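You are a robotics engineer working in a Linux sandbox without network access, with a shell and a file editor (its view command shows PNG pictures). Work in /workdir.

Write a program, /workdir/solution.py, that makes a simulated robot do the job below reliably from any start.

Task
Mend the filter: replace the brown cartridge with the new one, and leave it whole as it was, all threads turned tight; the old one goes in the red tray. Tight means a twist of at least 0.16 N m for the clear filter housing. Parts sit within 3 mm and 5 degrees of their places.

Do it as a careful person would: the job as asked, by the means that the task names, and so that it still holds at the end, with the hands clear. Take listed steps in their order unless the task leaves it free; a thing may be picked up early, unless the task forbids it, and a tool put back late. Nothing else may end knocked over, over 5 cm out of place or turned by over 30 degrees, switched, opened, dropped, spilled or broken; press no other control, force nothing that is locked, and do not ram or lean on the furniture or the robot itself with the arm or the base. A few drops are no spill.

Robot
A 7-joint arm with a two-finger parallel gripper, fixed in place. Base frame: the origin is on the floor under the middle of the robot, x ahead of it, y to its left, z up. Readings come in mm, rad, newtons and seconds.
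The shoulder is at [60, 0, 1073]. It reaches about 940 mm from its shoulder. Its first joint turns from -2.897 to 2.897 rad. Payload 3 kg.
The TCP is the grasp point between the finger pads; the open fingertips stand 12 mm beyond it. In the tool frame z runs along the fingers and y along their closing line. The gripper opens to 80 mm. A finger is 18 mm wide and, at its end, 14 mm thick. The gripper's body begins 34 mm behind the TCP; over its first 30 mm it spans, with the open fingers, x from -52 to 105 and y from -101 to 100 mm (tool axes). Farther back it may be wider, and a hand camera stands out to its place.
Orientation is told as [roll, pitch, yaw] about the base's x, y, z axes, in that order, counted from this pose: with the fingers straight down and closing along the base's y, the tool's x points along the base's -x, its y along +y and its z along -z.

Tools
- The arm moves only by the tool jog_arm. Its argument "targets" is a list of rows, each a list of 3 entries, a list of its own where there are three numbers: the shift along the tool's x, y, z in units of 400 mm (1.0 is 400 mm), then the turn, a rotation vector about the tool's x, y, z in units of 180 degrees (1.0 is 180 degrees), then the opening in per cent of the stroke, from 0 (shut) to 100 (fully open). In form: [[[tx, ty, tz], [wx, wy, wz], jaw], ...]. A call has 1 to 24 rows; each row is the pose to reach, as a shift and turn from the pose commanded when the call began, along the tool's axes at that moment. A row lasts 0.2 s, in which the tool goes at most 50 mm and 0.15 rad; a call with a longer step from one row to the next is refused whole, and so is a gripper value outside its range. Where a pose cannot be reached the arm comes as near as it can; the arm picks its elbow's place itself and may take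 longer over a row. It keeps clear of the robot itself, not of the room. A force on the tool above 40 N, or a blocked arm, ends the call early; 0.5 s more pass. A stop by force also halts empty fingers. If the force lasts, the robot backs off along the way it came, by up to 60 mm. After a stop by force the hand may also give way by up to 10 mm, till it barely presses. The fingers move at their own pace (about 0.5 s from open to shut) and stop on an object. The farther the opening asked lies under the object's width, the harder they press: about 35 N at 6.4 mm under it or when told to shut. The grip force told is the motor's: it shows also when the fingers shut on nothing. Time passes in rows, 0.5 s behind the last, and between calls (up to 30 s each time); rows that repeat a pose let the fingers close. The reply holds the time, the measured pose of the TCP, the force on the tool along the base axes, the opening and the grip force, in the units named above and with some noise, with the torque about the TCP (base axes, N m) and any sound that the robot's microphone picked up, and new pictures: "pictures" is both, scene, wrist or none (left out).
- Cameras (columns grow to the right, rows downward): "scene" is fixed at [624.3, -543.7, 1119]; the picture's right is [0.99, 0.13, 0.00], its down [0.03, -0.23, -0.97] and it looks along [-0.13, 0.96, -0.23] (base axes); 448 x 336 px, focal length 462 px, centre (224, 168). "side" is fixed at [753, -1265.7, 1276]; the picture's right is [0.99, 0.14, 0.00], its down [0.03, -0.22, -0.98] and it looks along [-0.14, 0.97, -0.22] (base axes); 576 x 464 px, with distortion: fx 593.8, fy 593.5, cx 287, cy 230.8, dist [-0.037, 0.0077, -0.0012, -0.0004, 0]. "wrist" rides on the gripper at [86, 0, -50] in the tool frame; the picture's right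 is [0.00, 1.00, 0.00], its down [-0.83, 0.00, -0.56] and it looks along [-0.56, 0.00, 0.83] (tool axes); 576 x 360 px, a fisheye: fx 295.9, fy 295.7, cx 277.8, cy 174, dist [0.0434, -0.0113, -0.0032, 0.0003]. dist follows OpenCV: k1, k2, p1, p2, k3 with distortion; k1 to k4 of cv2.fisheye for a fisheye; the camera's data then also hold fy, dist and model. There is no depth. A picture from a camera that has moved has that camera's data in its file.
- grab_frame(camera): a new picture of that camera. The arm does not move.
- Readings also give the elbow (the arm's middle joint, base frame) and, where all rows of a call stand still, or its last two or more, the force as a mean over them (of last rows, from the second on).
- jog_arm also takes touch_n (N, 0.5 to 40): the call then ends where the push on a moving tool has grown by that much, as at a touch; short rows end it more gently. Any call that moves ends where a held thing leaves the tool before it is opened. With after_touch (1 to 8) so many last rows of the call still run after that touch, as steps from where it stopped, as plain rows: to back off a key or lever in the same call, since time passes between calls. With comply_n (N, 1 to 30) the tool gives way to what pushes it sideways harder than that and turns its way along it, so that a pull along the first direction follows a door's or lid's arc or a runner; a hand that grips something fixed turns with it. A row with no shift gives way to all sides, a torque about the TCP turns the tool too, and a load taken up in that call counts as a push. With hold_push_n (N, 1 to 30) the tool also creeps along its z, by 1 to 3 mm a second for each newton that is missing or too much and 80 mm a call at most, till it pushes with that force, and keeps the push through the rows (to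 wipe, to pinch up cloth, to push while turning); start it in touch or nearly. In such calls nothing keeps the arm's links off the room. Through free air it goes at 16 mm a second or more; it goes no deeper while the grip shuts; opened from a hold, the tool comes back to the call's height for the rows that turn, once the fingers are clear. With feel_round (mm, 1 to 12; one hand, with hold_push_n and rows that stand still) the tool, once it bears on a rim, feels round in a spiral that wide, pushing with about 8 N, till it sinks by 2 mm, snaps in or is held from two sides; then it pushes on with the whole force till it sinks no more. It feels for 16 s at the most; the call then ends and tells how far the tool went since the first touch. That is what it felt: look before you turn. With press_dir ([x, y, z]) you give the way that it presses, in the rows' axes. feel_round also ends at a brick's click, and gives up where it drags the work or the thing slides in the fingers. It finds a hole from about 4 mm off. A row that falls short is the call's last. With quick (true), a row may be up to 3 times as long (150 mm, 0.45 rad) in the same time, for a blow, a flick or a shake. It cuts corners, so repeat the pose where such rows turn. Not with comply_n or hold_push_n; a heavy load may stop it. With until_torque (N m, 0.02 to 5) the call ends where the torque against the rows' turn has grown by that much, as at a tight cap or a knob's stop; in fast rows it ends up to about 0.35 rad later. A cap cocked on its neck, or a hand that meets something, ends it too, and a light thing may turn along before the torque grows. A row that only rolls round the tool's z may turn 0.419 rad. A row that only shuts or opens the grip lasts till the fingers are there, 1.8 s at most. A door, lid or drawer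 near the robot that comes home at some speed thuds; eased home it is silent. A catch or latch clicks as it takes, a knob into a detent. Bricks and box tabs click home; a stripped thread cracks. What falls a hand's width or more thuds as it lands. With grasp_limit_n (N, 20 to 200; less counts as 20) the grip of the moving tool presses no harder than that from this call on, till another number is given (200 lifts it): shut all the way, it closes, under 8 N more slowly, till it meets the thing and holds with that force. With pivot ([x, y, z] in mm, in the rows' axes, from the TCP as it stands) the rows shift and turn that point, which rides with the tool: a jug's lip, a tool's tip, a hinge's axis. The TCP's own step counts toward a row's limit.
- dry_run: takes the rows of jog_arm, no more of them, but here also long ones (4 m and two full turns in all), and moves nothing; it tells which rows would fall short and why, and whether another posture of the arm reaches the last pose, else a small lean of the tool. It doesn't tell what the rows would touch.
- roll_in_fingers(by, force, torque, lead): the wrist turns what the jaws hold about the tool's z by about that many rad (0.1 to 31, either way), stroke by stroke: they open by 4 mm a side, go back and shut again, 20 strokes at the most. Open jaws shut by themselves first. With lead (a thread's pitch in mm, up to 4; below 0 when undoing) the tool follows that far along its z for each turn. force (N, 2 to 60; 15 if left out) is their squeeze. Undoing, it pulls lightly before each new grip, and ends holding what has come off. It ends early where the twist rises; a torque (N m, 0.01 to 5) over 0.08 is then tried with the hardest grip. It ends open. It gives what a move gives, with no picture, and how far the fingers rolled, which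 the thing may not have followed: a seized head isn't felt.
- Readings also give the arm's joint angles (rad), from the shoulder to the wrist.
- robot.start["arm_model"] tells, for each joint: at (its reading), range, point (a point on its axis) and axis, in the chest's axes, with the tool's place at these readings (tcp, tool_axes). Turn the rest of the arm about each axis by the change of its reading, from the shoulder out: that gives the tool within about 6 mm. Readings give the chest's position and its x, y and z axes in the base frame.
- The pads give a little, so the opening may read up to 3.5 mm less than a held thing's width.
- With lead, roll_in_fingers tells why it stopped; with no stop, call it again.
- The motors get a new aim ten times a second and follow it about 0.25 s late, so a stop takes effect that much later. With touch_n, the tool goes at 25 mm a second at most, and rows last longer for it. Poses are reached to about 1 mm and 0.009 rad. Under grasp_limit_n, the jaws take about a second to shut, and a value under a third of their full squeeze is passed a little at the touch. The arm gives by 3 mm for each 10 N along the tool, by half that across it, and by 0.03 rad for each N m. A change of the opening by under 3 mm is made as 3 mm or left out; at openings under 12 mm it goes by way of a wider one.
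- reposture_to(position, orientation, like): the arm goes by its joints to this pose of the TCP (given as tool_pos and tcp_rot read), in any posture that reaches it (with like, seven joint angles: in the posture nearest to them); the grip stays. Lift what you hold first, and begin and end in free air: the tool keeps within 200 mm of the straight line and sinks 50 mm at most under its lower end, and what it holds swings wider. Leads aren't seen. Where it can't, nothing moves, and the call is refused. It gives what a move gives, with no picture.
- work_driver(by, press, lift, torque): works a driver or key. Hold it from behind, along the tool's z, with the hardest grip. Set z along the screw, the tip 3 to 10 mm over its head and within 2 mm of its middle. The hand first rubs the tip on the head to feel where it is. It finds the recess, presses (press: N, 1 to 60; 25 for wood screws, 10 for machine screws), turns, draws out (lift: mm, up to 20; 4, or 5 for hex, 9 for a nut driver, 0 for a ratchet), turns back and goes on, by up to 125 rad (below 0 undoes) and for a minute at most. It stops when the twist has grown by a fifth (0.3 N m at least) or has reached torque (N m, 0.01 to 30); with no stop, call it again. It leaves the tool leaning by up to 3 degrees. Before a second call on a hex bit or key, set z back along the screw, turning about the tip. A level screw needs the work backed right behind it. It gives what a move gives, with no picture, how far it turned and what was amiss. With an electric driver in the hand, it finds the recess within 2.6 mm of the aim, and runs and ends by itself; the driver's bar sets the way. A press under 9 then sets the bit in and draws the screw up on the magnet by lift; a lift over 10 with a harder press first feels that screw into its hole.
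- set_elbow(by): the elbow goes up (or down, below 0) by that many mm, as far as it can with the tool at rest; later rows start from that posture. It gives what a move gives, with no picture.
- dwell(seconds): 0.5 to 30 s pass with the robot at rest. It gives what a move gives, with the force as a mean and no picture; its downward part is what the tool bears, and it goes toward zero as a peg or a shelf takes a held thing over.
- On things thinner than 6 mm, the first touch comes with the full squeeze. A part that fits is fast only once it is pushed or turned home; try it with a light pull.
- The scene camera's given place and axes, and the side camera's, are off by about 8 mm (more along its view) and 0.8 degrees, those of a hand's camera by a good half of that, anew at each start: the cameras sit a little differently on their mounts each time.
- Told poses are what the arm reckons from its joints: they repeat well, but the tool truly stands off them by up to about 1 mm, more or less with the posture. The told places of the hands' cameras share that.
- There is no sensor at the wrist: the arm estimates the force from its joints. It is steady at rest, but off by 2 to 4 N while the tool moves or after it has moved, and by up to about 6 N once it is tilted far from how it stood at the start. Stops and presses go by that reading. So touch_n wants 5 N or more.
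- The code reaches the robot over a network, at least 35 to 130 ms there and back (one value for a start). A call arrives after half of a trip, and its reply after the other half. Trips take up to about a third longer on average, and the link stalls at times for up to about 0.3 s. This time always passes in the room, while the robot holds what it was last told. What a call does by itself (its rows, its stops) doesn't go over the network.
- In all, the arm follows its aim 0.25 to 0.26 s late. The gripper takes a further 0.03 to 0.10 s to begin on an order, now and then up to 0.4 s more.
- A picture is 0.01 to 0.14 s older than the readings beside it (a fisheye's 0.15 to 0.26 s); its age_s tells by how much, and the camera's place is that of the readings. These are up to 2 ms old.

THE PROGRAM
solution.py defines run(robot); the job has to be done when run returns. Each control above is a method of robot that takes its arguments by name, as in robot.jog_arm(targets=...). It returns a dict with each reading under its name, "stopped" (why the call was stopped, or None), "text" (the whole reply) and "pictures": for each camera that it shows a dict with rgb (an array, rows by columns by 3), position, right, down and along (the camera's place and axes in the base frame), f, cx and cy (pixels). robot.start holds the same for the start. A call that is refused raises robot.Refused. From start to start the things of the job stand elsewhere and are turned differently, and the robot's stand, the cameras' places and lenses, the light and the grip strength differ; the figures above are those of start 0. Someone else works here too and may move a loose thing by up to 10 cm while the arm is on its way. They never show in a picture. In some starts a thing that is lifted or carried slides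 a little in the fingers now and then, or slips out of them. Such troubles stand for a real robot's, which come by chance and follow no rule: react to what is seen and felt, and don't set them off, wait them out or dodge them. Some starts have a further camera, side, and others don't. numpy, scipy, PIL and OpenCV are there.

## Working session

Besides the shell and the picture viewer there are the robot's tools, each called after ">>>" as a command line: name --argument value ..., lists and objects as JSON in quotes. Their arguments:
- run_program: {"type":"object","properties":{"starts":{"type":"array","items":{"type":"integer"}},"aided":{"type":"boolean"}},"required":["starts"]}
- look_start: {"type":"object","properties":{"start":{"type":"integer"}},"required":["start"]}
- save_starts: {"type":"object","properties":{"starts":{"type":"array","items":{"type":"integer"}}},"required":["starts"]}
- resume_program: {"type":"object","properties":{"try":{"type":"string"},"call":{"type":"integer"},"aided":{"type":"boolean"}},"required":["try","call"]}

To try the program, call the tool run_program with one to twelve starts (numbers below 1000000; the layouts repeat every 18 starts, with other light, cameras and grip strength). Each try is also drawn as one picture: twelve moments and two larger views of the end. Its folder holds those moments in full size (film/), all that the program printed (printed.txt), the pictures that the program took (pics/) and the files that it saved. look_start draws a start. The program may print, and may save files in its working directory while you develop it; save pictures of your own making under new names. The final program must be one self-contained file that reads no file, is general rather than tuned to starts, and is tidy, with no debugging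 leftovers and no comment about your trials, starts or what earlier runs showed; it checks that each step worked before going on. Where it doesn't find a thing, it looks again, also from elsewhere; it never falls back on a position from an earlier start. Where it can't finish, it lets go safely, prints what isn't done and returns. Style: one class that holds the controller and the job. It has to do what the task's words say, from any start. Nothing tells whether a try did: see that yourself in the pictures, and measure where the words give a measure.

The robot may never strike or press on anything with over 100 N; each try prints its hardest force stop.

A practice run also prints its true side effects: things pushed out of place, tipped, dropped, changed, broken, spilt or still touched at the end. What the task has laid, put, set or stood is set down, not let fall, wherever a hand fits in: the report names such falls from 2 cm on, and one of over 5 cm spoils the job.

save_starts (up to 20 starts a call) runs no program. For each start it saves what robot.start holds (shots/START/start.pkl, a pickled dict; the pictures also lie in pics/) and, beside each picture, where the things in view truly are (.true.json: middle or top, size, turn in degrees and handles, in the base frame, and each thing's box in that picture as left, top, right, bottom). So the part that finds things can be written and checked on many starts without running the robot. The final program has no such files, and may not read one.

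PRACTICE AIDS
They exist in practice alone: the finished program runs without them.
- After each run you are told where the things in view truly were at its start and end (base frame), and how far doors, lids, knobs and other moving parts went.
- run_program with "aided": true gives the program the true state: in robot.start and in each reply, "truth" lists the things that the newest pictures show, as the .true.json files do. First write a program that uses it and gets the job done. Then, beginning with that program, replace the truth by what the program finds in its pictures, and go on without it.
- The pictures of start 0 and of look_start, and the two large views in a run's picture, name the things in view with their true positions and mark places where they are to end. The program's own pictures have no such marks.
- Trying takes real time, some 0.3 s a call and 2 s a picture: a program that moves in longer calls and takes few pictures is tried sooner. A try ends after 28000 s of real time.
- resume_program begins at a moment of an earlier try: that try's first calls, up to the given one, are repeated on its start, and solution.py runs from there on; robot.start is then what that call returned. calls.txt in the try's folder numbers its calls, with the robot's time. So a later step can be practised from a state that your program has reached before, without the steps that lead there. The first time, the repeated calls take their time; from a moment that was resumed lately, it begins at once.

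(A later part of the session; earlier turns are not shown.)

```bash
cd /workdir && sed -n 330,760p solution.py
```

```text
    height, rise = dot(points - base, axis), dot(eye - points, axis)
    rise = np.where(abs(rise) < 1e-6, 1e-6, rise)
    start, run = points - base - height[..., None] * axis, eye - points - rise[..., None] * axis
    a, b, c = dot(run, run) + 1e-9, dot(start, run), dot(start, start)
    behind = np.zeros(height.shape, bool)
    for piece in pieces:
        if piece.colour != "clear":
            first, last = (piece.low + 0.3 - height) / rise, (piece.high - 0.3 - height) / rise
            first, last = np.maximum(np.minimum(first, last), 0), np.minimum(np.maximum(first, last), 1)
            nearest = np.minimum(np.maximum(-b / a, first), last)
            behind |= (first < last) & (c + nearest * (2 * b + nearest * a) < (piece.radius - 0.3) ** 2)
    return behind


def in_sight(view, points, blockers):
    seen = sample(view.usable, project(view, points)) > 0.99
    for blocker in blockers:
        seen &= ~hidden(points, view.eye, blocker.shape, blocker.base, blocker.axis)
    return seen


def likeness(shape, base, axis, views, gap, blockers=(), count=3):
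    """For many poses, how well (0 to 1) the views show the shape: each piece is to have its colour just inside its
    outline, and another one `gap` outside."""
    support, weight, whole = 0.0, 0.0, 0.0
    for view in views:
        supports, weights = [], []
        for colour, points, normals, depth in outline(shape, base, axis, view.eye, count):
            inner = project(view, points - np.minimum(gap, depth)[..., None] * normals)
            outer = project(view, points + gap * normals)
            counts = np.minimum(depth / gap, 1) * (0.3 if colour == "clear" else 1.0)
            whole = whole + counts.sum(1) / len(views)
            counts *= in_sight(view, points, blockers) * (sample(view.usable, outer) > 0.99)
            contrast = np.linalg.norm((sample(view.tones, inner) - sample(view.tones, outer)) * (0.6, 1, 2), axis=-1)
            supports.append((counts * sample(view.colours[colour], inner) * ramp(contrast, *view.contrasts)).sum(1))
            weights.append(counts.sum(1))
        support, weight = support + np.array(supports), weight + np.array(weights)
    shares = np.sqrt(weight)
    agreement = np.exp((shares * np.log(0.03 + 0.97 * support / (weight + 1e-6))).sum(0) / (shares.sum(0) + 1e-6))
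    return agreement * ramp(weight.sum(0) / whole, 0.1, 0.6)


def climb(item, freedom, views, gaps, blockers=(), tries=120):
    """The likest pose near a thing's own, by a search that narrows along with `gaps`."""
    chance = np.random.default_rng(0)
    best, reach = np.zeros(len(freedom)), 1.0
    for gap in gaps:
        amounts = best + reach * chance.normal(size=(tries, len(freedom))) * chance.uniform(0.2, 1.2, (tries, 1))
        amounts[0] = best
        scores = likeness(item.shape, *moved(item, freedom, amounts), views, gap, blockers)
        scores *= np.exp(-0.004 * (amounts ** 2).sum(1))
        best, reach = amounts[np.argmax(scores)], reach * 0.62
    return thing(item.name, *moved(item, freedom, best), scores.max())


def track(item, freedom, views, blockers=()):
    """The likest pose near a thing's own; looks three times as far if there is no good match close by."""
    near = climb(item, freedom, views, (5, 4, 3, 2.5), blockers)
    if near.score > 0.7:
        return near
    far = climb(item, 3 * freedom, views, (9, 7, 6, 5, 4, 3, 2.5), blockers, 300)
    return far if far.score > near.score + 0.1 else near


def edges_near(item, view, reach, blockers):
    """Points of a thing's outline, their normals in the picture, the edges found within `reach` pixels of them,
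    and how far each is to be trusted."""
    offsets = np.arange(-reach - 2, reach + 2.1, 0.5)
    found = []
    for colour, points, normals, depth in outline(item.shape, item.base[None], item.axis[None], view.eye, 12):
        keep = (depth[0] > 0.8) & in_sight(view, points[0], blockers)
        if colour == "clear" or not keep.any():
            continue
        points = points[0][keep]
        pixels = project(view, points)
        normals = unit(project(view, points + 0.2 * normals[0][keep]) - pixels)
        lines = pixels[:, None] + offsets[:, None] * normals[:, None]
        profile, fits = sample(view.rgb, lines), sample(view.colours[colour], lines)
        slope = np.linalg.norm(profile[:, 3:-1] - profile[:, 1:-3], axis=-1) / (profile.mean((1, 2))[:, None] + 30)
        peaks = (slope[:, 1:-1] >= slope[:, :-2]) & (slope[:, 1:-1] > slope[:, 2:])
        merit = np.sqrt(slope[:, 1:-1]) * (0.2 + fits[:, :-6]) * np.exp(-(offsets[3:-3] / reach) ** 2) * peaks
        rows, best = np.arange(len(points)), merit.argmax(1)
        before, peak, after = (slope[rows, best + k] for k in range(3))
        shift = offsets[3:-3][best] + 0.25 * np.clip((after - before) / (2 * peak - before - after + 1e-9), -1, 1)
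        trust = ramp(peak, 0.04, 0.3) * (merit[rows, best] > 0) * (sample(view.usable, lines).min(1) > 0.99)
        if isinstance(item.shape, Plate):
            trust *= fits[rows, best]
        found.append((points, normals, pixels + shift[:, None] * normals, trust))
    return [np.concatenate(values) for values in zip(*found)]


def fit(items, freedoms, views, blockers=(), mount=None, reaches=(4, 3, 2)):
    """Fits things to the edges in the views, by least squares. With `mount`, the wrist camera's mount is fitted
    along with them. Returns the things and the mount."""
    bounds = np.cumsum([0] + [len(freedom) for freedom in freedoms])
    mount_play = np.array([4.0, 4.0, 7.0, 0.008, 0.008, 0.008])

    def placed(x):
        return [thing(item.name, *moved(item, freedom, x[a:b]), item.score)
                for item, freedom, a, b in zip(items, freedoms, bounds, bounds[1:])]

    def cameras(x):
        return [(view.eye, view.axes) if mount is None else mounted(view, x[-6:] * mount_play) for view in views]

    def misfits(x, now, matches):
        new, camera, values = placed(x), cameras(x), [x]
        swings = [Rotation.from_rotvec(np.cross(old.axis, item.axis)).as_matrix() for old, item in zip(now, new)]
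        for i, j, points, normals, edges, trust in matches:
            points = new[i].base + (points - now[i].base) @ swings[i].T
            off = dot(project(views[j], points, camera[j]) - edges, normals) / 0.7
            values.append(trust * np.sign(off) * np.sqrt(np.log1p(off ** 2)))
        return np.concatenate(values)

    x = np.concatenate([np.zeros(bounds[-1]), [] if mount is None else mount / mount_play])
    for reach in reaches:
        now, matches = placed(x), []
        for i, item in enumerate(now):
            others = [other for other in (*now, *blockers) if other is not item and not isinstance(other.shape, Plate)]
            for j, view in enumerate(views):
                edges = edges_near(item, view, reach, others)
                if edges:
                    matches.append((i, j, *edges))
        x = least_squares(misfits, x, args=(now, matches), max_nfev=12).x
        for view, camera in zip(views, cameras(x)):
            view.eye, view.axes = camera
    return placed(x), None if mount is None else x[-6:] * mount_play


# ---------------------------------------------------------------- searching

def grid(centre, radius, step):
    """A level square grid of points."""
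    steps = np.arange(-radius, radius + 1, step)
    return centre + np.stack(np.broadcast_arrays(steps[None], steps[:, None], 0.0), -1)


def beyond(plate, points):
    """How far points lie outside the rim of a level flat thing; below 0 inside."""
    offset = points - plate.base
    return np.maximum(abs(offset @ plate.axis) - plate.shape.length / 2,
                      abs(offset @ np.cross(UP, plate.axis)) - plate.shape.width / 2)


def colours_at(views, points, *colours, doubt=0.01):
    """How well the points show each of the colours, on average over the views that hold them."""
    total, count = 0.0, doubt
    for view in views:
        pixels = project(view, points)
        seen = sample(view.usable, pixels)
        total = total + seen * np.array([sample(view.colours[colour], pixels) for colour in colours])
        count = count + seen
    return total / count


def locate_mat(views, centre, radius, heights):
    """The place within `radius` of a centre that looks most like the mat: a blue patch of its size with some red on it
    and bare table around."""
    step, best, stencils = 20, thing("mat", centre), []
    for axis in flat(np.arange(0, np.pi, np.pi / 24)):
        outside = beyond(thing("mat", np.zeros(3), axis), grid(0.0, 360, step))
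        masks = ramp(-outside, -10, 10), ramp(outside, -10, 10) * (outside < 50)
        stencils.append((axis, *(np.float32(mask / mask.sum()) for mask in masks)))
    for height in heights:
        points = grid(np.array([*centre[:2], height]), radius + 200, step)
        near = np.linalg.norm((points - centre)[..., :2], axis=-1) < radius
        blue, red, wood = np.float32(colours_at(views, points, "blue", "red", "wood", doubt=0.3))
        for axis, inside, around in stencils:
            blue_share, red_share = cv2.filter2D(blue, -1, inside), np.minimum(cv2.filter2D(red, -1, inside), 0.15)
            scores = near * (blue_share + red_share) * cv2.filter2D(wood, -1, around) * (0.25 + 5 * red_share)
            if scores.max() > best.score:
                best = thing("mat", points.reshape(-1, 3)[scores.argmax()], axis, scores.max())
    if best.score < 0.1:
        raise Setback("the mat is not to be seen")
    return best


def cast_of(view, mat):
    """The camera's colour cast, from the colours of the mat and of the table around it."""
    points = grid(mat.base, 340, 12)
    pixels, outside = project(view, points), beyond(mat, points)
    tones, seen = sample(view.tones, pixels)[..., 1:], sample(view.usable, pixels) > 0.99
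    inside, around = tones[seen & (outside < -10)], tones[seen & (outside > 10) & (outside < 60)]
    return (np.median(inside[inside[:, 0] <= np.median(inside[:, 0])], 0) + np.median(around, 0)) / 2 - (0.07, 0.04)


def table_edges(views, mat):
    """The sides of the table top around the mat, as rows (outward normal, offset)."""
    points = grid(mat.base - MAT_THICKNESS * UP, 600, 10)
    bare = np.uint8(colours_at(views, points, "wood", "blue").sum(0) > 0.7)
    _, labels = cv2.connectedComponents(cv2.morphologyEx(bare, cv2.MORPH_OPEN, np.ones((4, 4))))
    around_mat = np.unique(labels[beyond(mat, points) < 40])
    return ConvexHull(points[np.isin(labels, around_mat[around_mat > 0])][:, :2]).equations


def spout_of(views, foot):
    """Points along the spout, from the foot's base: where the views show neither table nor mat nor tray."""
    spouts = SPOUT @ Rotation.from_rotvec(np.arange(0, 2 * np.pi, 0.02)[:, None] * UP).as_matrix()
    lines = [foot.base + spouts[:, 5:] * (scale, scale, 1) - 3 * UP for scale in (0.85, 1.0, 1.15)]
    inner, middle, outer = (colours_at(views, line, "wood", "blue", "red").sum(0) for line in lines)
    return spouts[(np.minimum(inner, outer) - middle).mean(1).argmax()]


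def search(name, spots, views, blockers=()):
    """The likest pose of a thing that rests on one of the spots, standing or lying."""
    shape = SHAPES[name]
    if isinstance(shape, Plate):
        gap, colour, probes = shape.width / 12, shape.colour, (0.0, 0.45 * shape.length)
        height = shape.height + np.sin(shape.lean) * shape.width / 2
        ways = [(height, axis) for axis in flat(np.arange(36) * np.pi / 18)]
    else:
        gap, colour, probes = 7.0, shape[1].colour if name in (NEW, OLD) else "clear", (0.0,)
        ways = [(half_length(shape), UP)]
        if name in SEAT:
            ways += [(shape[0].radius, axis) for axis in flat(np.arange(14) * np.pi / 14)]
    middles = np.concatenate([spots + height * UP for height, _ in ways])
    axes = np.repeat([axis for _, axis in ways], len(spots), 0)
    likely = np.any([colours_at(views, middles + probe * axes, colour)[0] > 0.3 for probe in probes], 0)
    for blocker in blockers:
        likely &= distance_to(blocker, middles) > 10
    middles, axes = middles[likely], axes[likely]
    bases, scores = middles - half_length(shape) * axes, np.zeros(len(middles))
    for start in range(0, len(bases), 2000):
        rows = slice(start, start + 2000)
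        scores[rows] = likeness(shape, bases[rows], axes[rows], views, gap, blockers, 2)
    found = [thing(name, spots[0])]
    while len(found) < 8 and scores.any():
        best = scores.argmax()
        item = thing(name, bases[best], axes[best])
        freedom = freedom_of(item, gap * 0.7, 8.0 if name in SEAT and not stands(item) else 0.3)
        item = climb(item, freedom, views, gap * np.array([1, 0.8, 0.6, 0.5, 0.43]), blockers)
        item.score *= np.linalg.norm((spots - middle_of(item))[:, :2], axis=1).min() < 3 * gap
        found.append(item)
        scores[(np.linalg.norm(middles - middles[best], axis=1) < 4 * gap) & (abs(axes @ axes[best]) > 0.8)] = 0
    return max(found, key=lambda item: item.score)


def shows_opening(item, face, view):
    """Whether the end face of a round thing, with its middle at `face`, is the open one: there the housing lets light
    through its black collar, and a cartridge has a dark bore."""
    def lightness(percentile, *radii):
        points = face + np.multiply.outer(radii, ring_about(item.axis, 16))
        return np.percentile(sample(view.tones[..., 0], project(view, points)), percentile)

    if item.name == HOUSING:
        return lightness(50, 6) > lightness(20, 18, 22, 25) + 0.9
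    return lightness(15, 3, 5.5) < lightness(25, 14) - 0.19


# ---------------------------------------------------------------- the hand among the things

def rotation_of(poses):
    """The tool's axes, as columns."""
    ahead, tilt = flat(poses[..., 3]), poses[..., 4:]
    y, z = np.cross(UP, ahead), np.sin(tilt) * ahead - np.cos(tilt) * UP
    return np.stack([np.cross(y, z), y, z], -1)


def poses_of(positions, headings, tilts):
    headings, tilts = np.broadcast_arrays(headings, tilts)
    return np.concatenate([np.broadcast_to(positions, (*tilts.shape, 3)), headings[..., None], tilts[..., None]], -1)


def wrapped(angle):
    return (angle + np.pi) % (2 * np.pi) - np.pi


def bearing(points):
    return np.arctan2(points[..., 1] - SHOULDER[1], points[..., 0] - SHOULDER[0])


def wrist_of(poses):
    """Where the arm's wrist has to be."""
    along, towards = rotation_of(poses)[..., 2], SHOULDER - poses[..., :3]
    return poses[..., :3] - 207 * along + 88 * unit(towards - dot(towards, along)[..., None] * along)


def posture(poses):
    """With the elbow up: the wrist's distance from the shoulder, the hand's heading counted from the wrist's bearing,
    and how far the hand is bent down from the forearm."""
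    wrist = wrist_of(poses)
    stretch, twist = np.linalg.norm(wrist - SHOULDER, axis=-1), poses[..., 3] - bearing(wrist)
    at_wrist = np.arccos(np.minimum((stretch ** 2 + FOREARM ** 2 - UPPER_ARM ** 2) / (2 * stretch * FOREARM), 1))
    outward = np.arctan(np.tan(poses[..., 4]) * np.cos(twist))
    return stretch, twist, np.arccos((SHOULDER[2] - wrist[..., 2]) / stretch) - at_wrist - KINK - outward


def strain(poses):
    """How awkward poses are for the arm; infinite where it can't take them."""
    (stretch, twist, bend), tilt = posture(poses), poses[..., 4]
    possible = (stretch < STRETCH) & (twist == np.clip(twist, *HEADINGS)) & (bend > LEAST_BEND) & (abs(tilt) < 1.05)
    cost = 2.2 * ramp(stretch, STRETCH - 33, STRETCH) + 0.5 * ramp(bend, 3 * LEAST_BEND, LEAST_BEND) + 0.05 * abs(twist)
    return np.where(possible, cost + abs(tilt) + 2 * np.maximum(-tilt * np.cos(twist), 0), np.inf)


def within_reach(poses, longest=STRETCH + 1):
    """The poses, drawn in and tilted towards the robot as far as the arm's length and its wrist call for."""
    poses = poses.copy()
    for _ in range(5):
        stretch, twist, bend = posture(poses)
        poses[..., :3] -= np.maximum(stretch - longest, 0)[..., None] * flat(poses[..., 3] - twist)
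        poses[..., 4] -= 0.45 * np.maximum(LEAST_BEND - 0.02 - bend, 0) * np.cos(twist)
    return poses


def path(start, goal, step, turn=0.13):
    """Poses from just after `start` up to `goal`, no farther apart than `step` and `turn`."""
    change = goal - start
    count = int(max(np.linalg.norm(change[:3]) / step, np.linalg.norm(change[3:]) / turn)) + 1
    return np.linspace(start, goal, count + 1)[1:]


def in_tool(item, position, rotation):
    return thing(item.name, (item.base - position) @ rotation, item.axis @ rotation, item.score)


def in_room(held, position, rotation):
    return thing(held.name, position + rotation @ held.base, rotation @ held.axis, held.score)


def headings_for(item):
    """The headings at which the fingers close across a round thing."""
    if stands(item):
        return bearing(item.base) + np.arange(HEADINGS[0] + 0.1, HEADINGS[1], 0.25)
    return heading_of(item.axis) + np.pi * np.arange(-2, 3)


def grip_on(item, headings, tilts, by_end=False):
    """Poses that take a round thing by an end, or else as near to its middle as the gripper's body allows."""
    poses, half, radius = poses_of(item.base, headings, tilts), half_length(item.shape), item.shape[0].radius
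    along = rotation_of(poses)[..., 2]
    slant = along @ item.axis
    depth = np.minimum((30 - radius * np.sqrt(np.maximum(1 - slant ** 2, 0))) / (abs(slant) + 1e-6), half)
    depth = np.where(by_end | (abs(slant) > 0.6), np.minimum(depth, GRIP_DEPTH[item.name]), depth)
    poses[..., :3] = middle_of(item) - (np.sign(slant) * (half - depth))[..., None] * item.axis
    if not stands(item):
        poses[..., 2] += 3
    return poses


def grips_on(item):
    """All the ways to take a round thing."""
    return np.reshape([grip_on(item, headings_for(item)[:, None], TILTS, by_end) for by_end in (False, True)], (-1, 5))


def strokes_on(item, step):
    """The poses that set the shut fingertips on top of a lying thing, and how they then go to shift it by `step`. Where
    it rolls, they start behind its crest, go about twice as far as it does and end lower."""
    across = unit(np.cross(UP, item.axis))
    rolled = (step @ across) * across
    top = middle_of(item) + item.shape[0].radius * UP - 0.34 * rolled
    headings = headings_for(thing(item.name, top))[:, None]
    poses = np.reshape([poses_of(top + shift * item.axis, headings, TILTS) for shift in (0, -25, 25)], (-1, 5))
    rotations = rotation_of(poses)
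    poses[:, :3] -= 9 * np.sign(poses[:, 4:]) * rotations[..., 0] + FINGER[0][0] * rotations[..., 2]
    poses = poses[np.isfinite(strain(poses))]
    run = np.append(step + 0.9 * rolled - 0.25 * np.linalg.norm(rolled) * UP, (0, 0))
    return poses[hand_gaps(poses + 10 * RISE, 0.0, surface_of(item)) > 3], run


def placings(held, goal, headings):
    """Poses that bring a held thing to the base and axis of `goal`."""
    tilts = wrapped(np.arctan2(goal.axis[2], flat(headings) @ goal.axis) - np.arctan2(-held.axis[2], -held.axis[0]))
    poses = poses_of(goal.base, headings, tilts)
    poses[..., :3] -= rotation_of(poses) @ held.base
    return poses


def best_of(places):
    return sorted(places, key=lambda place: place.score)


def surface_of(item):
    """Points on a thing, close enough together that the hand can't pass between them."""
    if isinstance(item.shape, Plate):
        plate = item.shape
        across = np.cos(plate.lean) * np.cross(UP, item.axis) + np.sin(plate.lean) * UP
        steps = np.linspace(-0.5, 0.5, 13)
        return np.array([item.base + a * plate.length * item.axis + b * plate.width * across
                         for a in steps for b in steps if plate.lean or max(abs(a), abs(b)) == 0.5])
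    return np.concatenate([item.base + height * item.axis + radius * ring_about(item.axis, radius // 2.5 + 2)
                           for _, radius, low, high, _ in item.shape
                           for height in np.linspace(high, low, int((high - low) / 22 + 1.7))])


def hand_boxes(opening):
    """Boxes (low corner, high corner) that hold the half of the hand with y above 0, in the tool's axes, and the room
    that its finger needs to close."""
    pad = opening / 2
    return np.array([[[-9, pad - 12, -11], [9, pad + 16, 12]], [[-10, pad - 12, -34], [10, pad + 36, -11]],
                     [[-25, 0, -60], [25, 101, -34]], [[-34, 0, -135], [34, 101, -60]],
                     [[-52, 0, -110], [105, 32, -34]], [[-65, 0, -290], [65, 65, -95]]])


def hand_gaps(poses, opening, points):
    """For each pose, how far the hand and the forearm stay from the points."""
    local, wrist = (points - poses[:, None, :3]) @ rotation_of(poses), wrist_of(poses)[:, None]
    local[..., 1] = abs(local[..., 1])
    gaps = [np.linalg.norm(local - np.clip(local, *box), axis=-1) for box in hand_boxes(opening)]
    forearm = unit(SHOULDER - wrist)
    nearest = wrist + np.clip(dot(points - wrist, forearm), 0, 250)[..., None] * forearm
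    return np.min([*gaps, np.linalg.norm(points - nearest, axis=-1) - 65], (0, 2))


def crowding(gaps):
    """The cost of coming that near to something."""
    return np.where(gaps > 3, 2 * ramp(gaps, 28, 3), np.inf)


def hindrance(item, part, grips, costs):
    """The cost of taking a part with a thing beside it, given the grips that would do without it, and their costs."""
    if not len(grips):
        return 6 * ramp(distance_to(item, middle_of(part)), 260, 100)
    return 1.5 * min(costs + crowding(hand_gaps(grips, OPENING[part.name], surface_of(item))))


# ---------------------------------------------------------------- the robot and its job

class FilterMender:
    def __init__(self, robot):
        self.robot, self.reading = robot, robot.start
        self.aim = self.measured()  # the best guess at the commanded position and rotation
        self.opening = 80.0
        self.cast, self.mount = (0.0, 0.0), np.zeros(6)
        self.things, self.edges, self.spout = {}, None, None
        self.held = None  # in the tool's axes
        self.ends_unknown = set()
        self.engaged = THREAD  # how far the housing is screwed on
        self.idle_twists = deque(maxlen=22)  # the last readings with an empty hand: they tell the reading's zero
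        self.calibrated = self.unsure = self.tight = False
        self.setbacks = 0  # since the last part was handled as meant
        self.chance = np.random.default_rng(0)
```

```bash
cd /workdir && sed -n 760,1190p solution.py
```

```text
        self.chance = np.random.default_rng(0)

    # ------------------------------------------------------------ moving

    def measured(self):
        rotation = Rotation.from_euler("xyz", self.reading["tcp_rot"]).as_matrix() @ np.diag([-1.0, 1.0, -1.0])
        return np.array(self.reading["tool_pos"], float), rotation

    def pose(self):
        position, rotation = self.aim
        rough = bearing(position) - self.reading["joint angles"][6]
        heading = rough + wrapped(heading_of(rotation[:, 1]) - np.pi / 2 - rough)
        return np.array([*position, heading, np.arctan2(rotation[:, 2] @ flat(heading), -rotation[2, 2])])

    def down(self):
        """The way down, in the tool's axes."""
        return (-self.aim[1][2]).tolist()

    def jog(self, shifts, turns, **options):
        """Runs rows given in mm and rad along the tool's axes. Returns whether the robot stopped them."""
        rows = [[shift, turn, self.opening / 0.8]
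                for shift, turn in zip((shifts / 400).tolist(), (turns / np.pi).tolist())]
        self.reading = self.robot.jog_arm(targets=rows, **options)
        stopped = self.reading["stopped"]
        (position, rotation), (aimed_position, aimed_rotation) = self.measured(), self.aim
        lag = aimed_position + aimed_rotation @ shifts[-1] - position
        twist = (Rotation.from_matrix(rotation.T @ aimed_rotation) * Rotation.from_rotvec(turns[-1])).as_rotvec()
        self.aim = position, rotation
        if not self.held:
            self.idle_twists.append(self.reading["ft_torque"][2])
        elif not self.grips(self.held.name):
            name, self.held = self.held.name, None
            self.things.pop(name)
            raise Setback(f"the {name} slipped out of the fingers")
        if stopped and (not options or "left the tool" in stopped):
            raise Setback(stopped)
        if stopped or "hold_push_n" in options:
            return True
        if np.linalg.norm(lag) > 12 or np.linalg.norm(twist) > 0.1:
            raise Setback("the arm fell short of a pose")
        self.aim = (position + 0.6 * np.clip(lag, -1, 1),
                    rotation @ Rotation.from_rotvec(0.6 * np.clip(twist, -0.008, 0.008)).as_matrix())
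        return False

    def stay(self, rows, **options):
        self.jog(np.zeros((rows, 3)), np.zeros((rows, 3)), **options)

    def set_opening(self, opening):
        self.opening = opening
        self.stay(3)

    def grips(self, name):
        return -7 < self.reading["grip_width"] - 2 * SHAPES[name][0].radius < 2

    def move(self, *goals, step=None, **options):
        """Goes straight from goal to goal, gently with a load or downwards. Returns whether a touch ended it."""
        line = [self.pose()]
        for goal in goals:
            if abs(goal - line[-1]).max() > 1e-6:
                gently = self.held or goal[2] < line[-1][2] - 1
                line += [*path(line[-1], goal, step or (12.0 if gently else 36.0)), goal]
        line[1:] = within_reach(np.array(line))[1:]
        poses = np.array([pose for start, goal in zip(line, line[1:]) for pose in path(start, goal, 45.0, 0.135)])
        for first in range(0, len(poses), 22):
            rows, (position, rotation) = poses[first:first + 22], self.aim
            turns = Rotation.from_matrix(rotation.T @ rotation_of(rows)).as_rotvec()
            if self.jog((rows[:, :3] - position) @ rotation, turns, **options):
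                return True
        return False

    def rise_to(self, height):
        """Eases the fingers open and takes the hand straight up."""
        self.set_opening(min(self.reading["grip_width"] + 24, 80.0))
        try:
            self.move(self.pose() + max(height - self.pose()[2], 0) * RISE)
        except Setback:
            self.swing_to(height)
        self.opening = 80.0
        self.unwind(2.0)

    def swing_to(self, height):
        """Swings the hand up about the shoulder, which works even with the other joints at their ends."""
        position, rotation = self.aim
        arm = position - SHOULDER
        turns = np.outer(np.linspace(0, 1, 24), unit(np.cross(arm, UP))) * (height - position[2]) / np.hypot(*arm[:2])
        self.jog((Rotation.from_rotvec(turns).apply(arm) - arm) @ rotation, turns @ rotation)

    def face(self, heading):
        """Takes the arm to its usual posture, with the hand high up and out towards `heading`."""
        self.reading = self.robot.reposture_to(position=(SHOULDER + 480 * flat(heading) + 50 * UP).tolist(),
                                               orientation=[0, 0, heading], like=[heading, 0, 0, 2.1, 0, 1.1, 0])
        self.aim = self.measured()

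    def unwind(self, most):
        """Goes to the usual posture if the arm is straight, or if a part of it has rolled by more than `most`."""
        upper_roll, elbow, lower_roll = self.reading["joint angles"][2:5]
        if elbow < 0.6 or max(abs(upper_roll), abs(lower_roll)) > most:
            self.face(float(bearing(self.pose())))

    def travel(self, goal):
        """Goes up, across and down to a pose; with a load, no higher than the things on the way call for."""
        start = self.pose()
        way = np.vstack([start, path(start, goal, 12)])
        way[:, 2] = min(start[2], goal[2]) if self.held else max(min(start[2], goal[2]), self.level() + 195)
        for _ in range(40):
            low = self.clearance(within_reach(way), self.opening, self.held) < (CLEARANCE if self.held else 15)
            if not low.any():
                break
            way[low, 2] += 8
        way[[0, -1], 2] = np.maximum(way[[0, -1], 2], [start[2], goal[2]])
        heights = np.minimum(np.maximum.accumulate(way[:, 2]), np.maximum.accumulate(way[::-1, 2])[::-1])
        corners = [(0, heights[0])]
        for i in np.flatnonzero(np.diff(heights)):
            at = i + (heights[i + 1] < heights[i])
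            corners += [(at, heights[i]), (at, heights[i + 1])]
        corners.append((-1, heights[-1]))
        self.move(*[way[i] + (height - way[i, 2]) * RISE for i, height in corners], goal)

    def turn(self, angle, step, pull=0.0, **options):
        """Rolls the hand along the housing's thread, tightening above 0, and `pull` mm higher than the thread leads
        it. Returns how far it got."""
        before = self.pose()[3]
        angles = np.append(np.linspace(0, angle, int(abs(angle) / step) + 2)[0 if pull else 1:], angle)[:, None]
        self.jog((LEAD * angles - pull) * UP, angles * UP, **options)
        turned = before - self.pose()[3]
        self.engaged += turned
        self.centre_foot()
        return turned

    def centre_foot(self):
        """Shut jaws centre the hand on the cap: corrects the foot's place along their line."""
        position, rotation = self.measured()
        line = rotation[:, 1] * (1, 1, 0)
        self.shift_foot(line * (line @ (position - self.things["foot"].base)))

    # ------------------------------------------------------------ the room

    def level(self):
        return self.things["mat"].base[2]

    def ground(self, points):
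        """The height of what a thing would rest on."""
        heights = self.level() - MAT_THICKNESS * (beyond(self.things["mat"], points) > 0)
        if "tray" in self.things:
            tray = self.things["tray"]
            heights = np.where(beyond(tray, points) < 0, tray.base[2] - TRAY_DEPTH, heights)
        if "foot" in self.things:
            foot = self.things["foot"].base
            on_foot = np.linalg.norm((points - foot)[..., :2], axis=-1) < FOOT_TOP.radius
            heights = np.where(on_foot, foot[2] + FOOT_TOP.high, heights)
        return heights

    def margin(self, points):
        """How far points lie inside the table's edge."""
        return -(points[..., :2] @ self.edges[:, :2].T + self.edges[:, 2]).max(-1)

    def spots(self, centre, radius, step):
        points = grid(centre, radius, step).reshape(-1, 3)
        points[:, 2] = self.ground(points)
        return points[self.margin(points) > 35]

    def others(self, *names):
        """The things that stand about, besides those named and the one held."""
        skipped = (*names, "mat", self.held and self.held.name)
        return [item for item in self.things.values() if item.name not in skipped]

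    def obstacles(self, *names):
        points = [surface_of(item) for item in self.others(*names)]
        if "foot" in self.things and self.spout is not None:
            points += [self.things["foot"].base + self.spout + height * UP for height in (3, -15, -33)]
        return np.concatenate(points) if points else np.array([SHOULDER])

    def clearance(self, poses, opening, held=None, but=()):
        """For each pose, how far the hand and what it holds stay from the ground and from all things `but` those."""
        rotations, obstacles = rotation_of(poses), self.obstacles(*but)
        gaps = [hand_gaps(poses, opening, obstacles)]
        if held:
            local = (obstacles - poses[:, None, :3]) @ rotations
            middles, slants = poses[:, 2] + rotations[:, 2] @ middle_of(held), abs(rotations[:, 2] @ held.axis)
            sag = half_length(held.shape) * slants + held.shape[0].radius * np.sqrt(np.maximum(1 - slants ** 2, 0))
            gaps += [distance_to(held, local).min(1), middles - sag - self.level()]
        for low, high in hand_boxes(opening):
            corners = np.array([[x, y, high[2]] for x in (low[0], high[0]) for y in (-high[1], high[1])])
            corners = poses[:, None, :3] + corners @ rotations.transpose(0, 2, 1)
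            gaps.append(2 * (corners[..., 2] - self.ground(corners)).min(1))
        return np.min(gaps, 0)

    def cost(self, poses, name, absent=None, opening=None):
        """How ill poses serve to take or leave the thing named, were `absent` not there; infinite where they won't do.
        After setbacks, chance has a say, so that the same try isn't made over and over."""
        costs = np.maximum(strain(poses), strain(poses + 80 * RISE))
        possible = np.isfinite(costs)
        if possible.any():
            opening = OPENING[name] if opening is None else opening
            costs[possible] += crowding(self.clearance(poses[possible], opening, but=(name, absent)))
        return costs + max(self.setbacks - 1, 0) * self.chance.random(len(poses))

    def takeable(self, item):
        return np.isfinite(self.cost(grips_on(item), item.name)).any()

    def seat(self, name):
        """A part as it sits on the foot."""
        undone = (THREAD - np.clip(self.engaged, 0, THREAD)) * LEAD if name == HOUSING else 0.0
        return thing(name, self.things["foot"].base + (SEAT[name] + undone) * UP)

    def seated(self, name):
        if name not in self.things or "foot" not in self.things:
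            return False
        item = self.things[name]
        return item.axis[2] > 0.99 and np.linalg.norm(item.base - self.seat(name).base) < 6

    def shift_foot(self, shift):
        """Corrects the place of the foot, and of the parts that sit on it."""
        for name in [*filter(self.seated, SEAT), "foot"]:
            self.things[name].base = self.things[name].base + shift

    def binned(self):
        if OLD not in self.things or "tray" not in self.things:
            return False
        ends, tray = ends_of(self.things[OLD]), self.things["tray"]
        return beyond(tray, ends).max() < 0 and ends[:, 2].min() < tray.base[2] + 5

    def loose_parts(self, name):
        """The parts, besides the one named, that stand about and have yet to be taken."""
        return [part for part in self.others(name)
                if part.name in SEAT and not (self.seated(part.name) or part.name == OLD and self.binned())]

    # ------------------------------------------------------------ looking

    def view(self, picture):
        view = view_of(picture, self.cast, self.mount)
        mask_hand(view, *self.measured(), self.reading["grip_width"])
        return view

    def look(self):
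        self.stay(1)
        return self.view(self.robot.grab_frame(camera="wrist")["pictures"]["wrist"])

    def viewpoint(self, target, distance, heading, lean):
        """The pose nearest to one that sees a point from `distance`, leaning from straight down towards `heading`."""
        twists = HEADINGS[0] + 0.1, HEADINGS[1] - 0.1
        twist = np.clip(wrapped(heading - bearing(target) - np.mean(twists)) + np.mean(twists), *twists)
        pose = poses_of(target, bearing(target) + twist, lean - 0.42)
        pose[:3] -= distance * (np.sin(lean) * flat(pose[3]) - np.cos(lean) * UP) + rotation_of(pose) @ CAMERA
        for _ in range(30):
            pose = within_reach(pose, STRETCH - 30)
            if self.clearance(pose[None], self.opening)[0] > 30:
                break
            pose[2] += 15
        pose[3] = bearing(pose) + np.clip(pose[3] - bearing(pose), *twists)
        return pose

    def look_from(self, pose):
        self.travel(pose)
        return self.look()

    def survey(self, shift=0.0, distance=480.0):
        """Three views of the table from high up, aimed `shift` along the mat from its middle."""
        mat = self.things["mat"]
        ahead = np.cross(UP, mat.axis)
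        ahead *= np.sign(ahead @ (mat.base - SHOULDER))
        targets = {side: mat.base + (shift + 75 * side) * np.cross(UP, ahead) - 30 * ahead for side in (-1, 0, 1)}
        views = [self.look_from(self.viewpoint(target, distance, heading_of(ahead) - side / 2, 0.35))
                 for side, target in targets.items()]
        self.unwind(0.5)
        return views

    def blockers(self, name):
        """What may hide the thing named."""
        items = self.others(name) + ([in_room(self.held, *self.measured())] if self.held else [])
        return [item for item in items if not isinstance(item.shape, Plate)]

    def note(self, item, views, least):
        """Notes the exact pose of a thing if its likeness is high enough. Returns whether it is."""
        if item.score > least:
            (item,), _ = fit([item], [freedom_of(item, 2.0, 0.02)], views, self.blockers(item.name))
            if item.name == "foot":
                self.shift_foot(item.base - self.things["foot"].base)
            self.things[item.name] = item
        return item.score > least

    def confirm(self, name, views, least=SEEN_AGAIN):
        """Whether the views show a thing where it is expected."""
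        item = self.things[name]
        return self.note(track(item, freedom_of(item, 2.5), views, self.blockers(name)), views, least)

    def locate(self, name, views):
        """Searches the whole table for a thing. Returns whether it is there."""
        blockers, step = self.blockers(name), 10 if name in SEAT else SHAPES[name].width / 13
        found = [search(name, self.spots(self.things["mat"].base, 620, step), views, blockers)]
        if name in SEAT and not (name == NEW and self.seated(OLD) or name == OLD and self.seated(NEW)):
            found.append(track(self.seat(name), freedom_of(self.seat(name), 1.0), views, blockers))
        seen = self.note(max(found, key=lambda item: item.score), views, SEEN)
        if seen and name in (NEW, HOUSING) and not self.seated(name):
            self.ends_unknown.add(name)
        return seen

    def tell_ends(self, name):
        """Looks at one end of a thing, to learn which way round it is."""
        item, options = self.things[name], []
        for sign in (np.sign(item.axis[2]),) if stands(item) else (-1, 1):
            face = middle_of(item) + sign * half_length(item.shape) * item.axis
            heading = bearing(face) if stands(item) else heading_of(-sign * item.axis)
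            for swing in (0.0, -0.5, 0.5):
                pose = self.viewpoint(face, 230, heading + swing, 0.6 if stands(item) else 0.9)
                eye = pose[:3] + rotation_of(pose) @ CAMERA
                hides = any(hidden(face, eye, other.shape, other.base, other.axis) for other in self.blockers(name))
                cost = min(strain(pose), 3) + 5 * hides - 4 * sign * unit(eye - face) @ item.axis
                options.append((cost, sign, pose))
        _, sign, pose = min(options, key=lambda option: option[0])
        view = self.look_from(pose)
        if not self.confirm(name, [view]):
            raise Setback(f"the {name} is not where it was")
        item = self.things[name]
        reach = half_length(item.shape) * item.axis
        if shows_opening(item, middle_of(item) + sign * reach, view) == (sign > 0):
            self.things[name] = thing(name, middle_of(item) + reach, -item.axis)
        self.ends_unknown.discard(name)

    def measure_held(self, view):
        """Measures the held thing anew if the view clearly shows that it has slid or swung in the fingers."""
        position, rotation = self.measured()
        item, (x, y, _) = in_room(self.held, position, rotation), rotation.T
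        lever = middle_of(item) - position
        swings = [np.append(np.cross(pivot, lever), np.cross(pivot, item.axis)) for pivot in (y, x)]
        freedom = np.array([[*(-3 * UP), 0, 0, 0], 0.035 * swings[0], 0.012 * swings[1],
                            [*(1.5 * x), 0, 0, 0], [*(0.4 * y), 0, 0, 0]])
        strict, guesses = SimpleNamespace(**{**vars(view), "contrasts": (0.04, 0.6)}), []
        for amounts in product((0, 2.5, 5), (-6, -3, 0, 3, 6)):
            guess = climb(thing(item.name, *moved(item, freedom[:2], amounts)), freedom, [strict], (5, 4, 3, 2.5))
            guess.score -= 0.004 * np.abs(amounts).sum()
            guesses.append(guess)
        best = max(guesses, key=lambda guess: guess.score)
        if best.score > max(0.58, climb(item, 0.25 * freedom, [strict], (3, 2.5)).score + 0.15):
            (best,), _ = fit([best], [freedom], [view])
            self.held = in_tool(best, position, rotation)

    def locate_foot(self, views):
        """Searches for the foot around its last place. Returns whether it is seen."""
        foot = self.things.pop("foot")
        top = search("foot's top", self.spots(foot.base, 200, 10), views)
        self.things["foot"] = foot
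        if top.score > SEEN_AGAIN:
            self.shift_foot(top.base - foot.base)
        seen = self.confirm("foot", views)
        self.spout = spout_of(views, self.things["foot"])
        return seen

    def follow(self, name, view):
        """How far the foot or the tray has been moved. If the view doesn't show it, looks again from higher up."""
        before = self.things[name].base
        if not self.confirm(name, [view], SEEN_AGAIN if name == "foot" else 0.6):
            views = [view, self.look_from(within_reach(self.pose() + 100 * RISE))]
            if not (self.locate_foot(views) if name == "foot" else self.locate(name, views)):
                raise Setback(f"the {name} is not where it was")
        return self.things[name].base - before

    def find_missing(self):
        """Searches from other sides for the things whose places are still not known."""
        for shift in (220.0, -220.0):
            missing = [name for name in ("tray", HOUSING, NEW, OLD) if name not in self.things]
            views = self.survey(shift, 420.0) if missing else []
            for name in missing:
                self.locate(name, views)

    def review(self):
        """Looks over the whole table and finds every thing anew."""
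        self.rise_to(self.level() + 215)
        views = self.survey(30.0 * (self.setbacks % 3))
        if not self.confirm("foot", views, SEEN):
            self.locate_foot(views)
        for name in ("tray", HOUSING, NEW, OLD):
            covered = name in (NEW, OLD) and self.seated(name) and self.seated(HOUSING)
            if name in self.things and not covered and not self.confirm(name, views, SEEN):
                del self.things[name]
            if name not in self.things:
                self.locate(name, views)
        self.find_missing()
        self.unsure = False

    def first_views(self):
        """The pictures of the start or, if they have led nowhere, new ones of the fixed cameras and a look around."""
        pictures = self.robot.start["pictures"]
        fixed = [name for name in pictures if name != "wrist"]
        if not self.setbacks:
            return [self.view(pictures["wrist"]), *(view_of(pictures[name]) for name in fixed)]
        self.rise_to(SHOULDER[2])
        views = [view_of(self.robot.grab_frame(camera=name)["pictures"][name]) for name in fixed]
        for heading in (0.0, -0.9, 0.0, 0.9, 0.0):
            self.face(heading + self.chance.uniform(-0.25, 0.25))
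            views.append(self.look())
        return views

    def get_bearings(self):
        """Finds the mat and the things, and measures the table's height and the wrist camera's mount."""
        self.things = {"mat": locate_mat(self.first_views(), SHOULDER, 900, np.arange(600, 950, 25))}
        views = self.survey()
        mat = locate_mat(views, self.things["mat"].base, 400, self.level() + np.arange(-140, 141, 14))
        self.cast = cast_of(views[1], mat)
        for view in views:
            view.colours = colour_maps(view.tones, self.cast)
        mat = climb(mat, freedom_of(mat, 12, 10), views, (16, 12, 8, 6, 5))
        (mat,), _ = fit([mat], [freedom_of(mat, 12, 20)], views, reaches=(14, 10, 7, 5))
        self.things["mat"] = mat
        self.edges = table_edges(views, mat)
        self.locate("leaflet", views)
        closed = search("closed filter", self.spots(mat.base, 400, 10), views)
        closed = climb(closed, freedom_of(closed, 4, 12), views, (7, 6, 5, 4, 3))
        if closed.score < SEEN:
            raise Setback("the filter is not to be seen")

        self.note_filter(closed)
        above = poses_of(closed.base + 225 * UP, bearing(closed.base), 0.0)
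        views += [self.look_from(above + (0, 0, 0, twist, 0)) for twist in (-1.4, 2.8, 0.7)]
        closed = climb(closed, freedom_of(closed, 4, 5), views[3:], (10, 8, 6))
        (closed,), self.mount = fit([closed], [freedom_of(closed, 8, 10)], views, mount=self.mount,
                                    reaches=(14, 12, 10, 8, 6, 4))
        mat.base[2] = closed.base[2] = self.feel_top(closed) - closed.shape[-1].high
        mat = climb(mat, freedom_of(mat, 12, 0.01), views, (16, 12, 8, 6, 4))
        (closed, mat), self.mount = fit([closed, mat], [freedom_of(closed, 4, 0.01), freedom_of(mat, 8, 0.01)], views,
                                        mount=self.mount, reaches=(10, 8, 6, 4, 3, 2))
        self.things = {"mat": mat}
        self.note_filter(closed)
        self.spout = spout_of(views, self.things["foot"])
        for name in ("leaflet", "tray", NEW):
            self.locate(name, views[:3])
        self.calibrated, self.unsure, self.setbacks = True, False, 0
        self.find_missing()

    def note_filter(self, closed):
        self.things["foot"] = thing("foot", closed.base)
```

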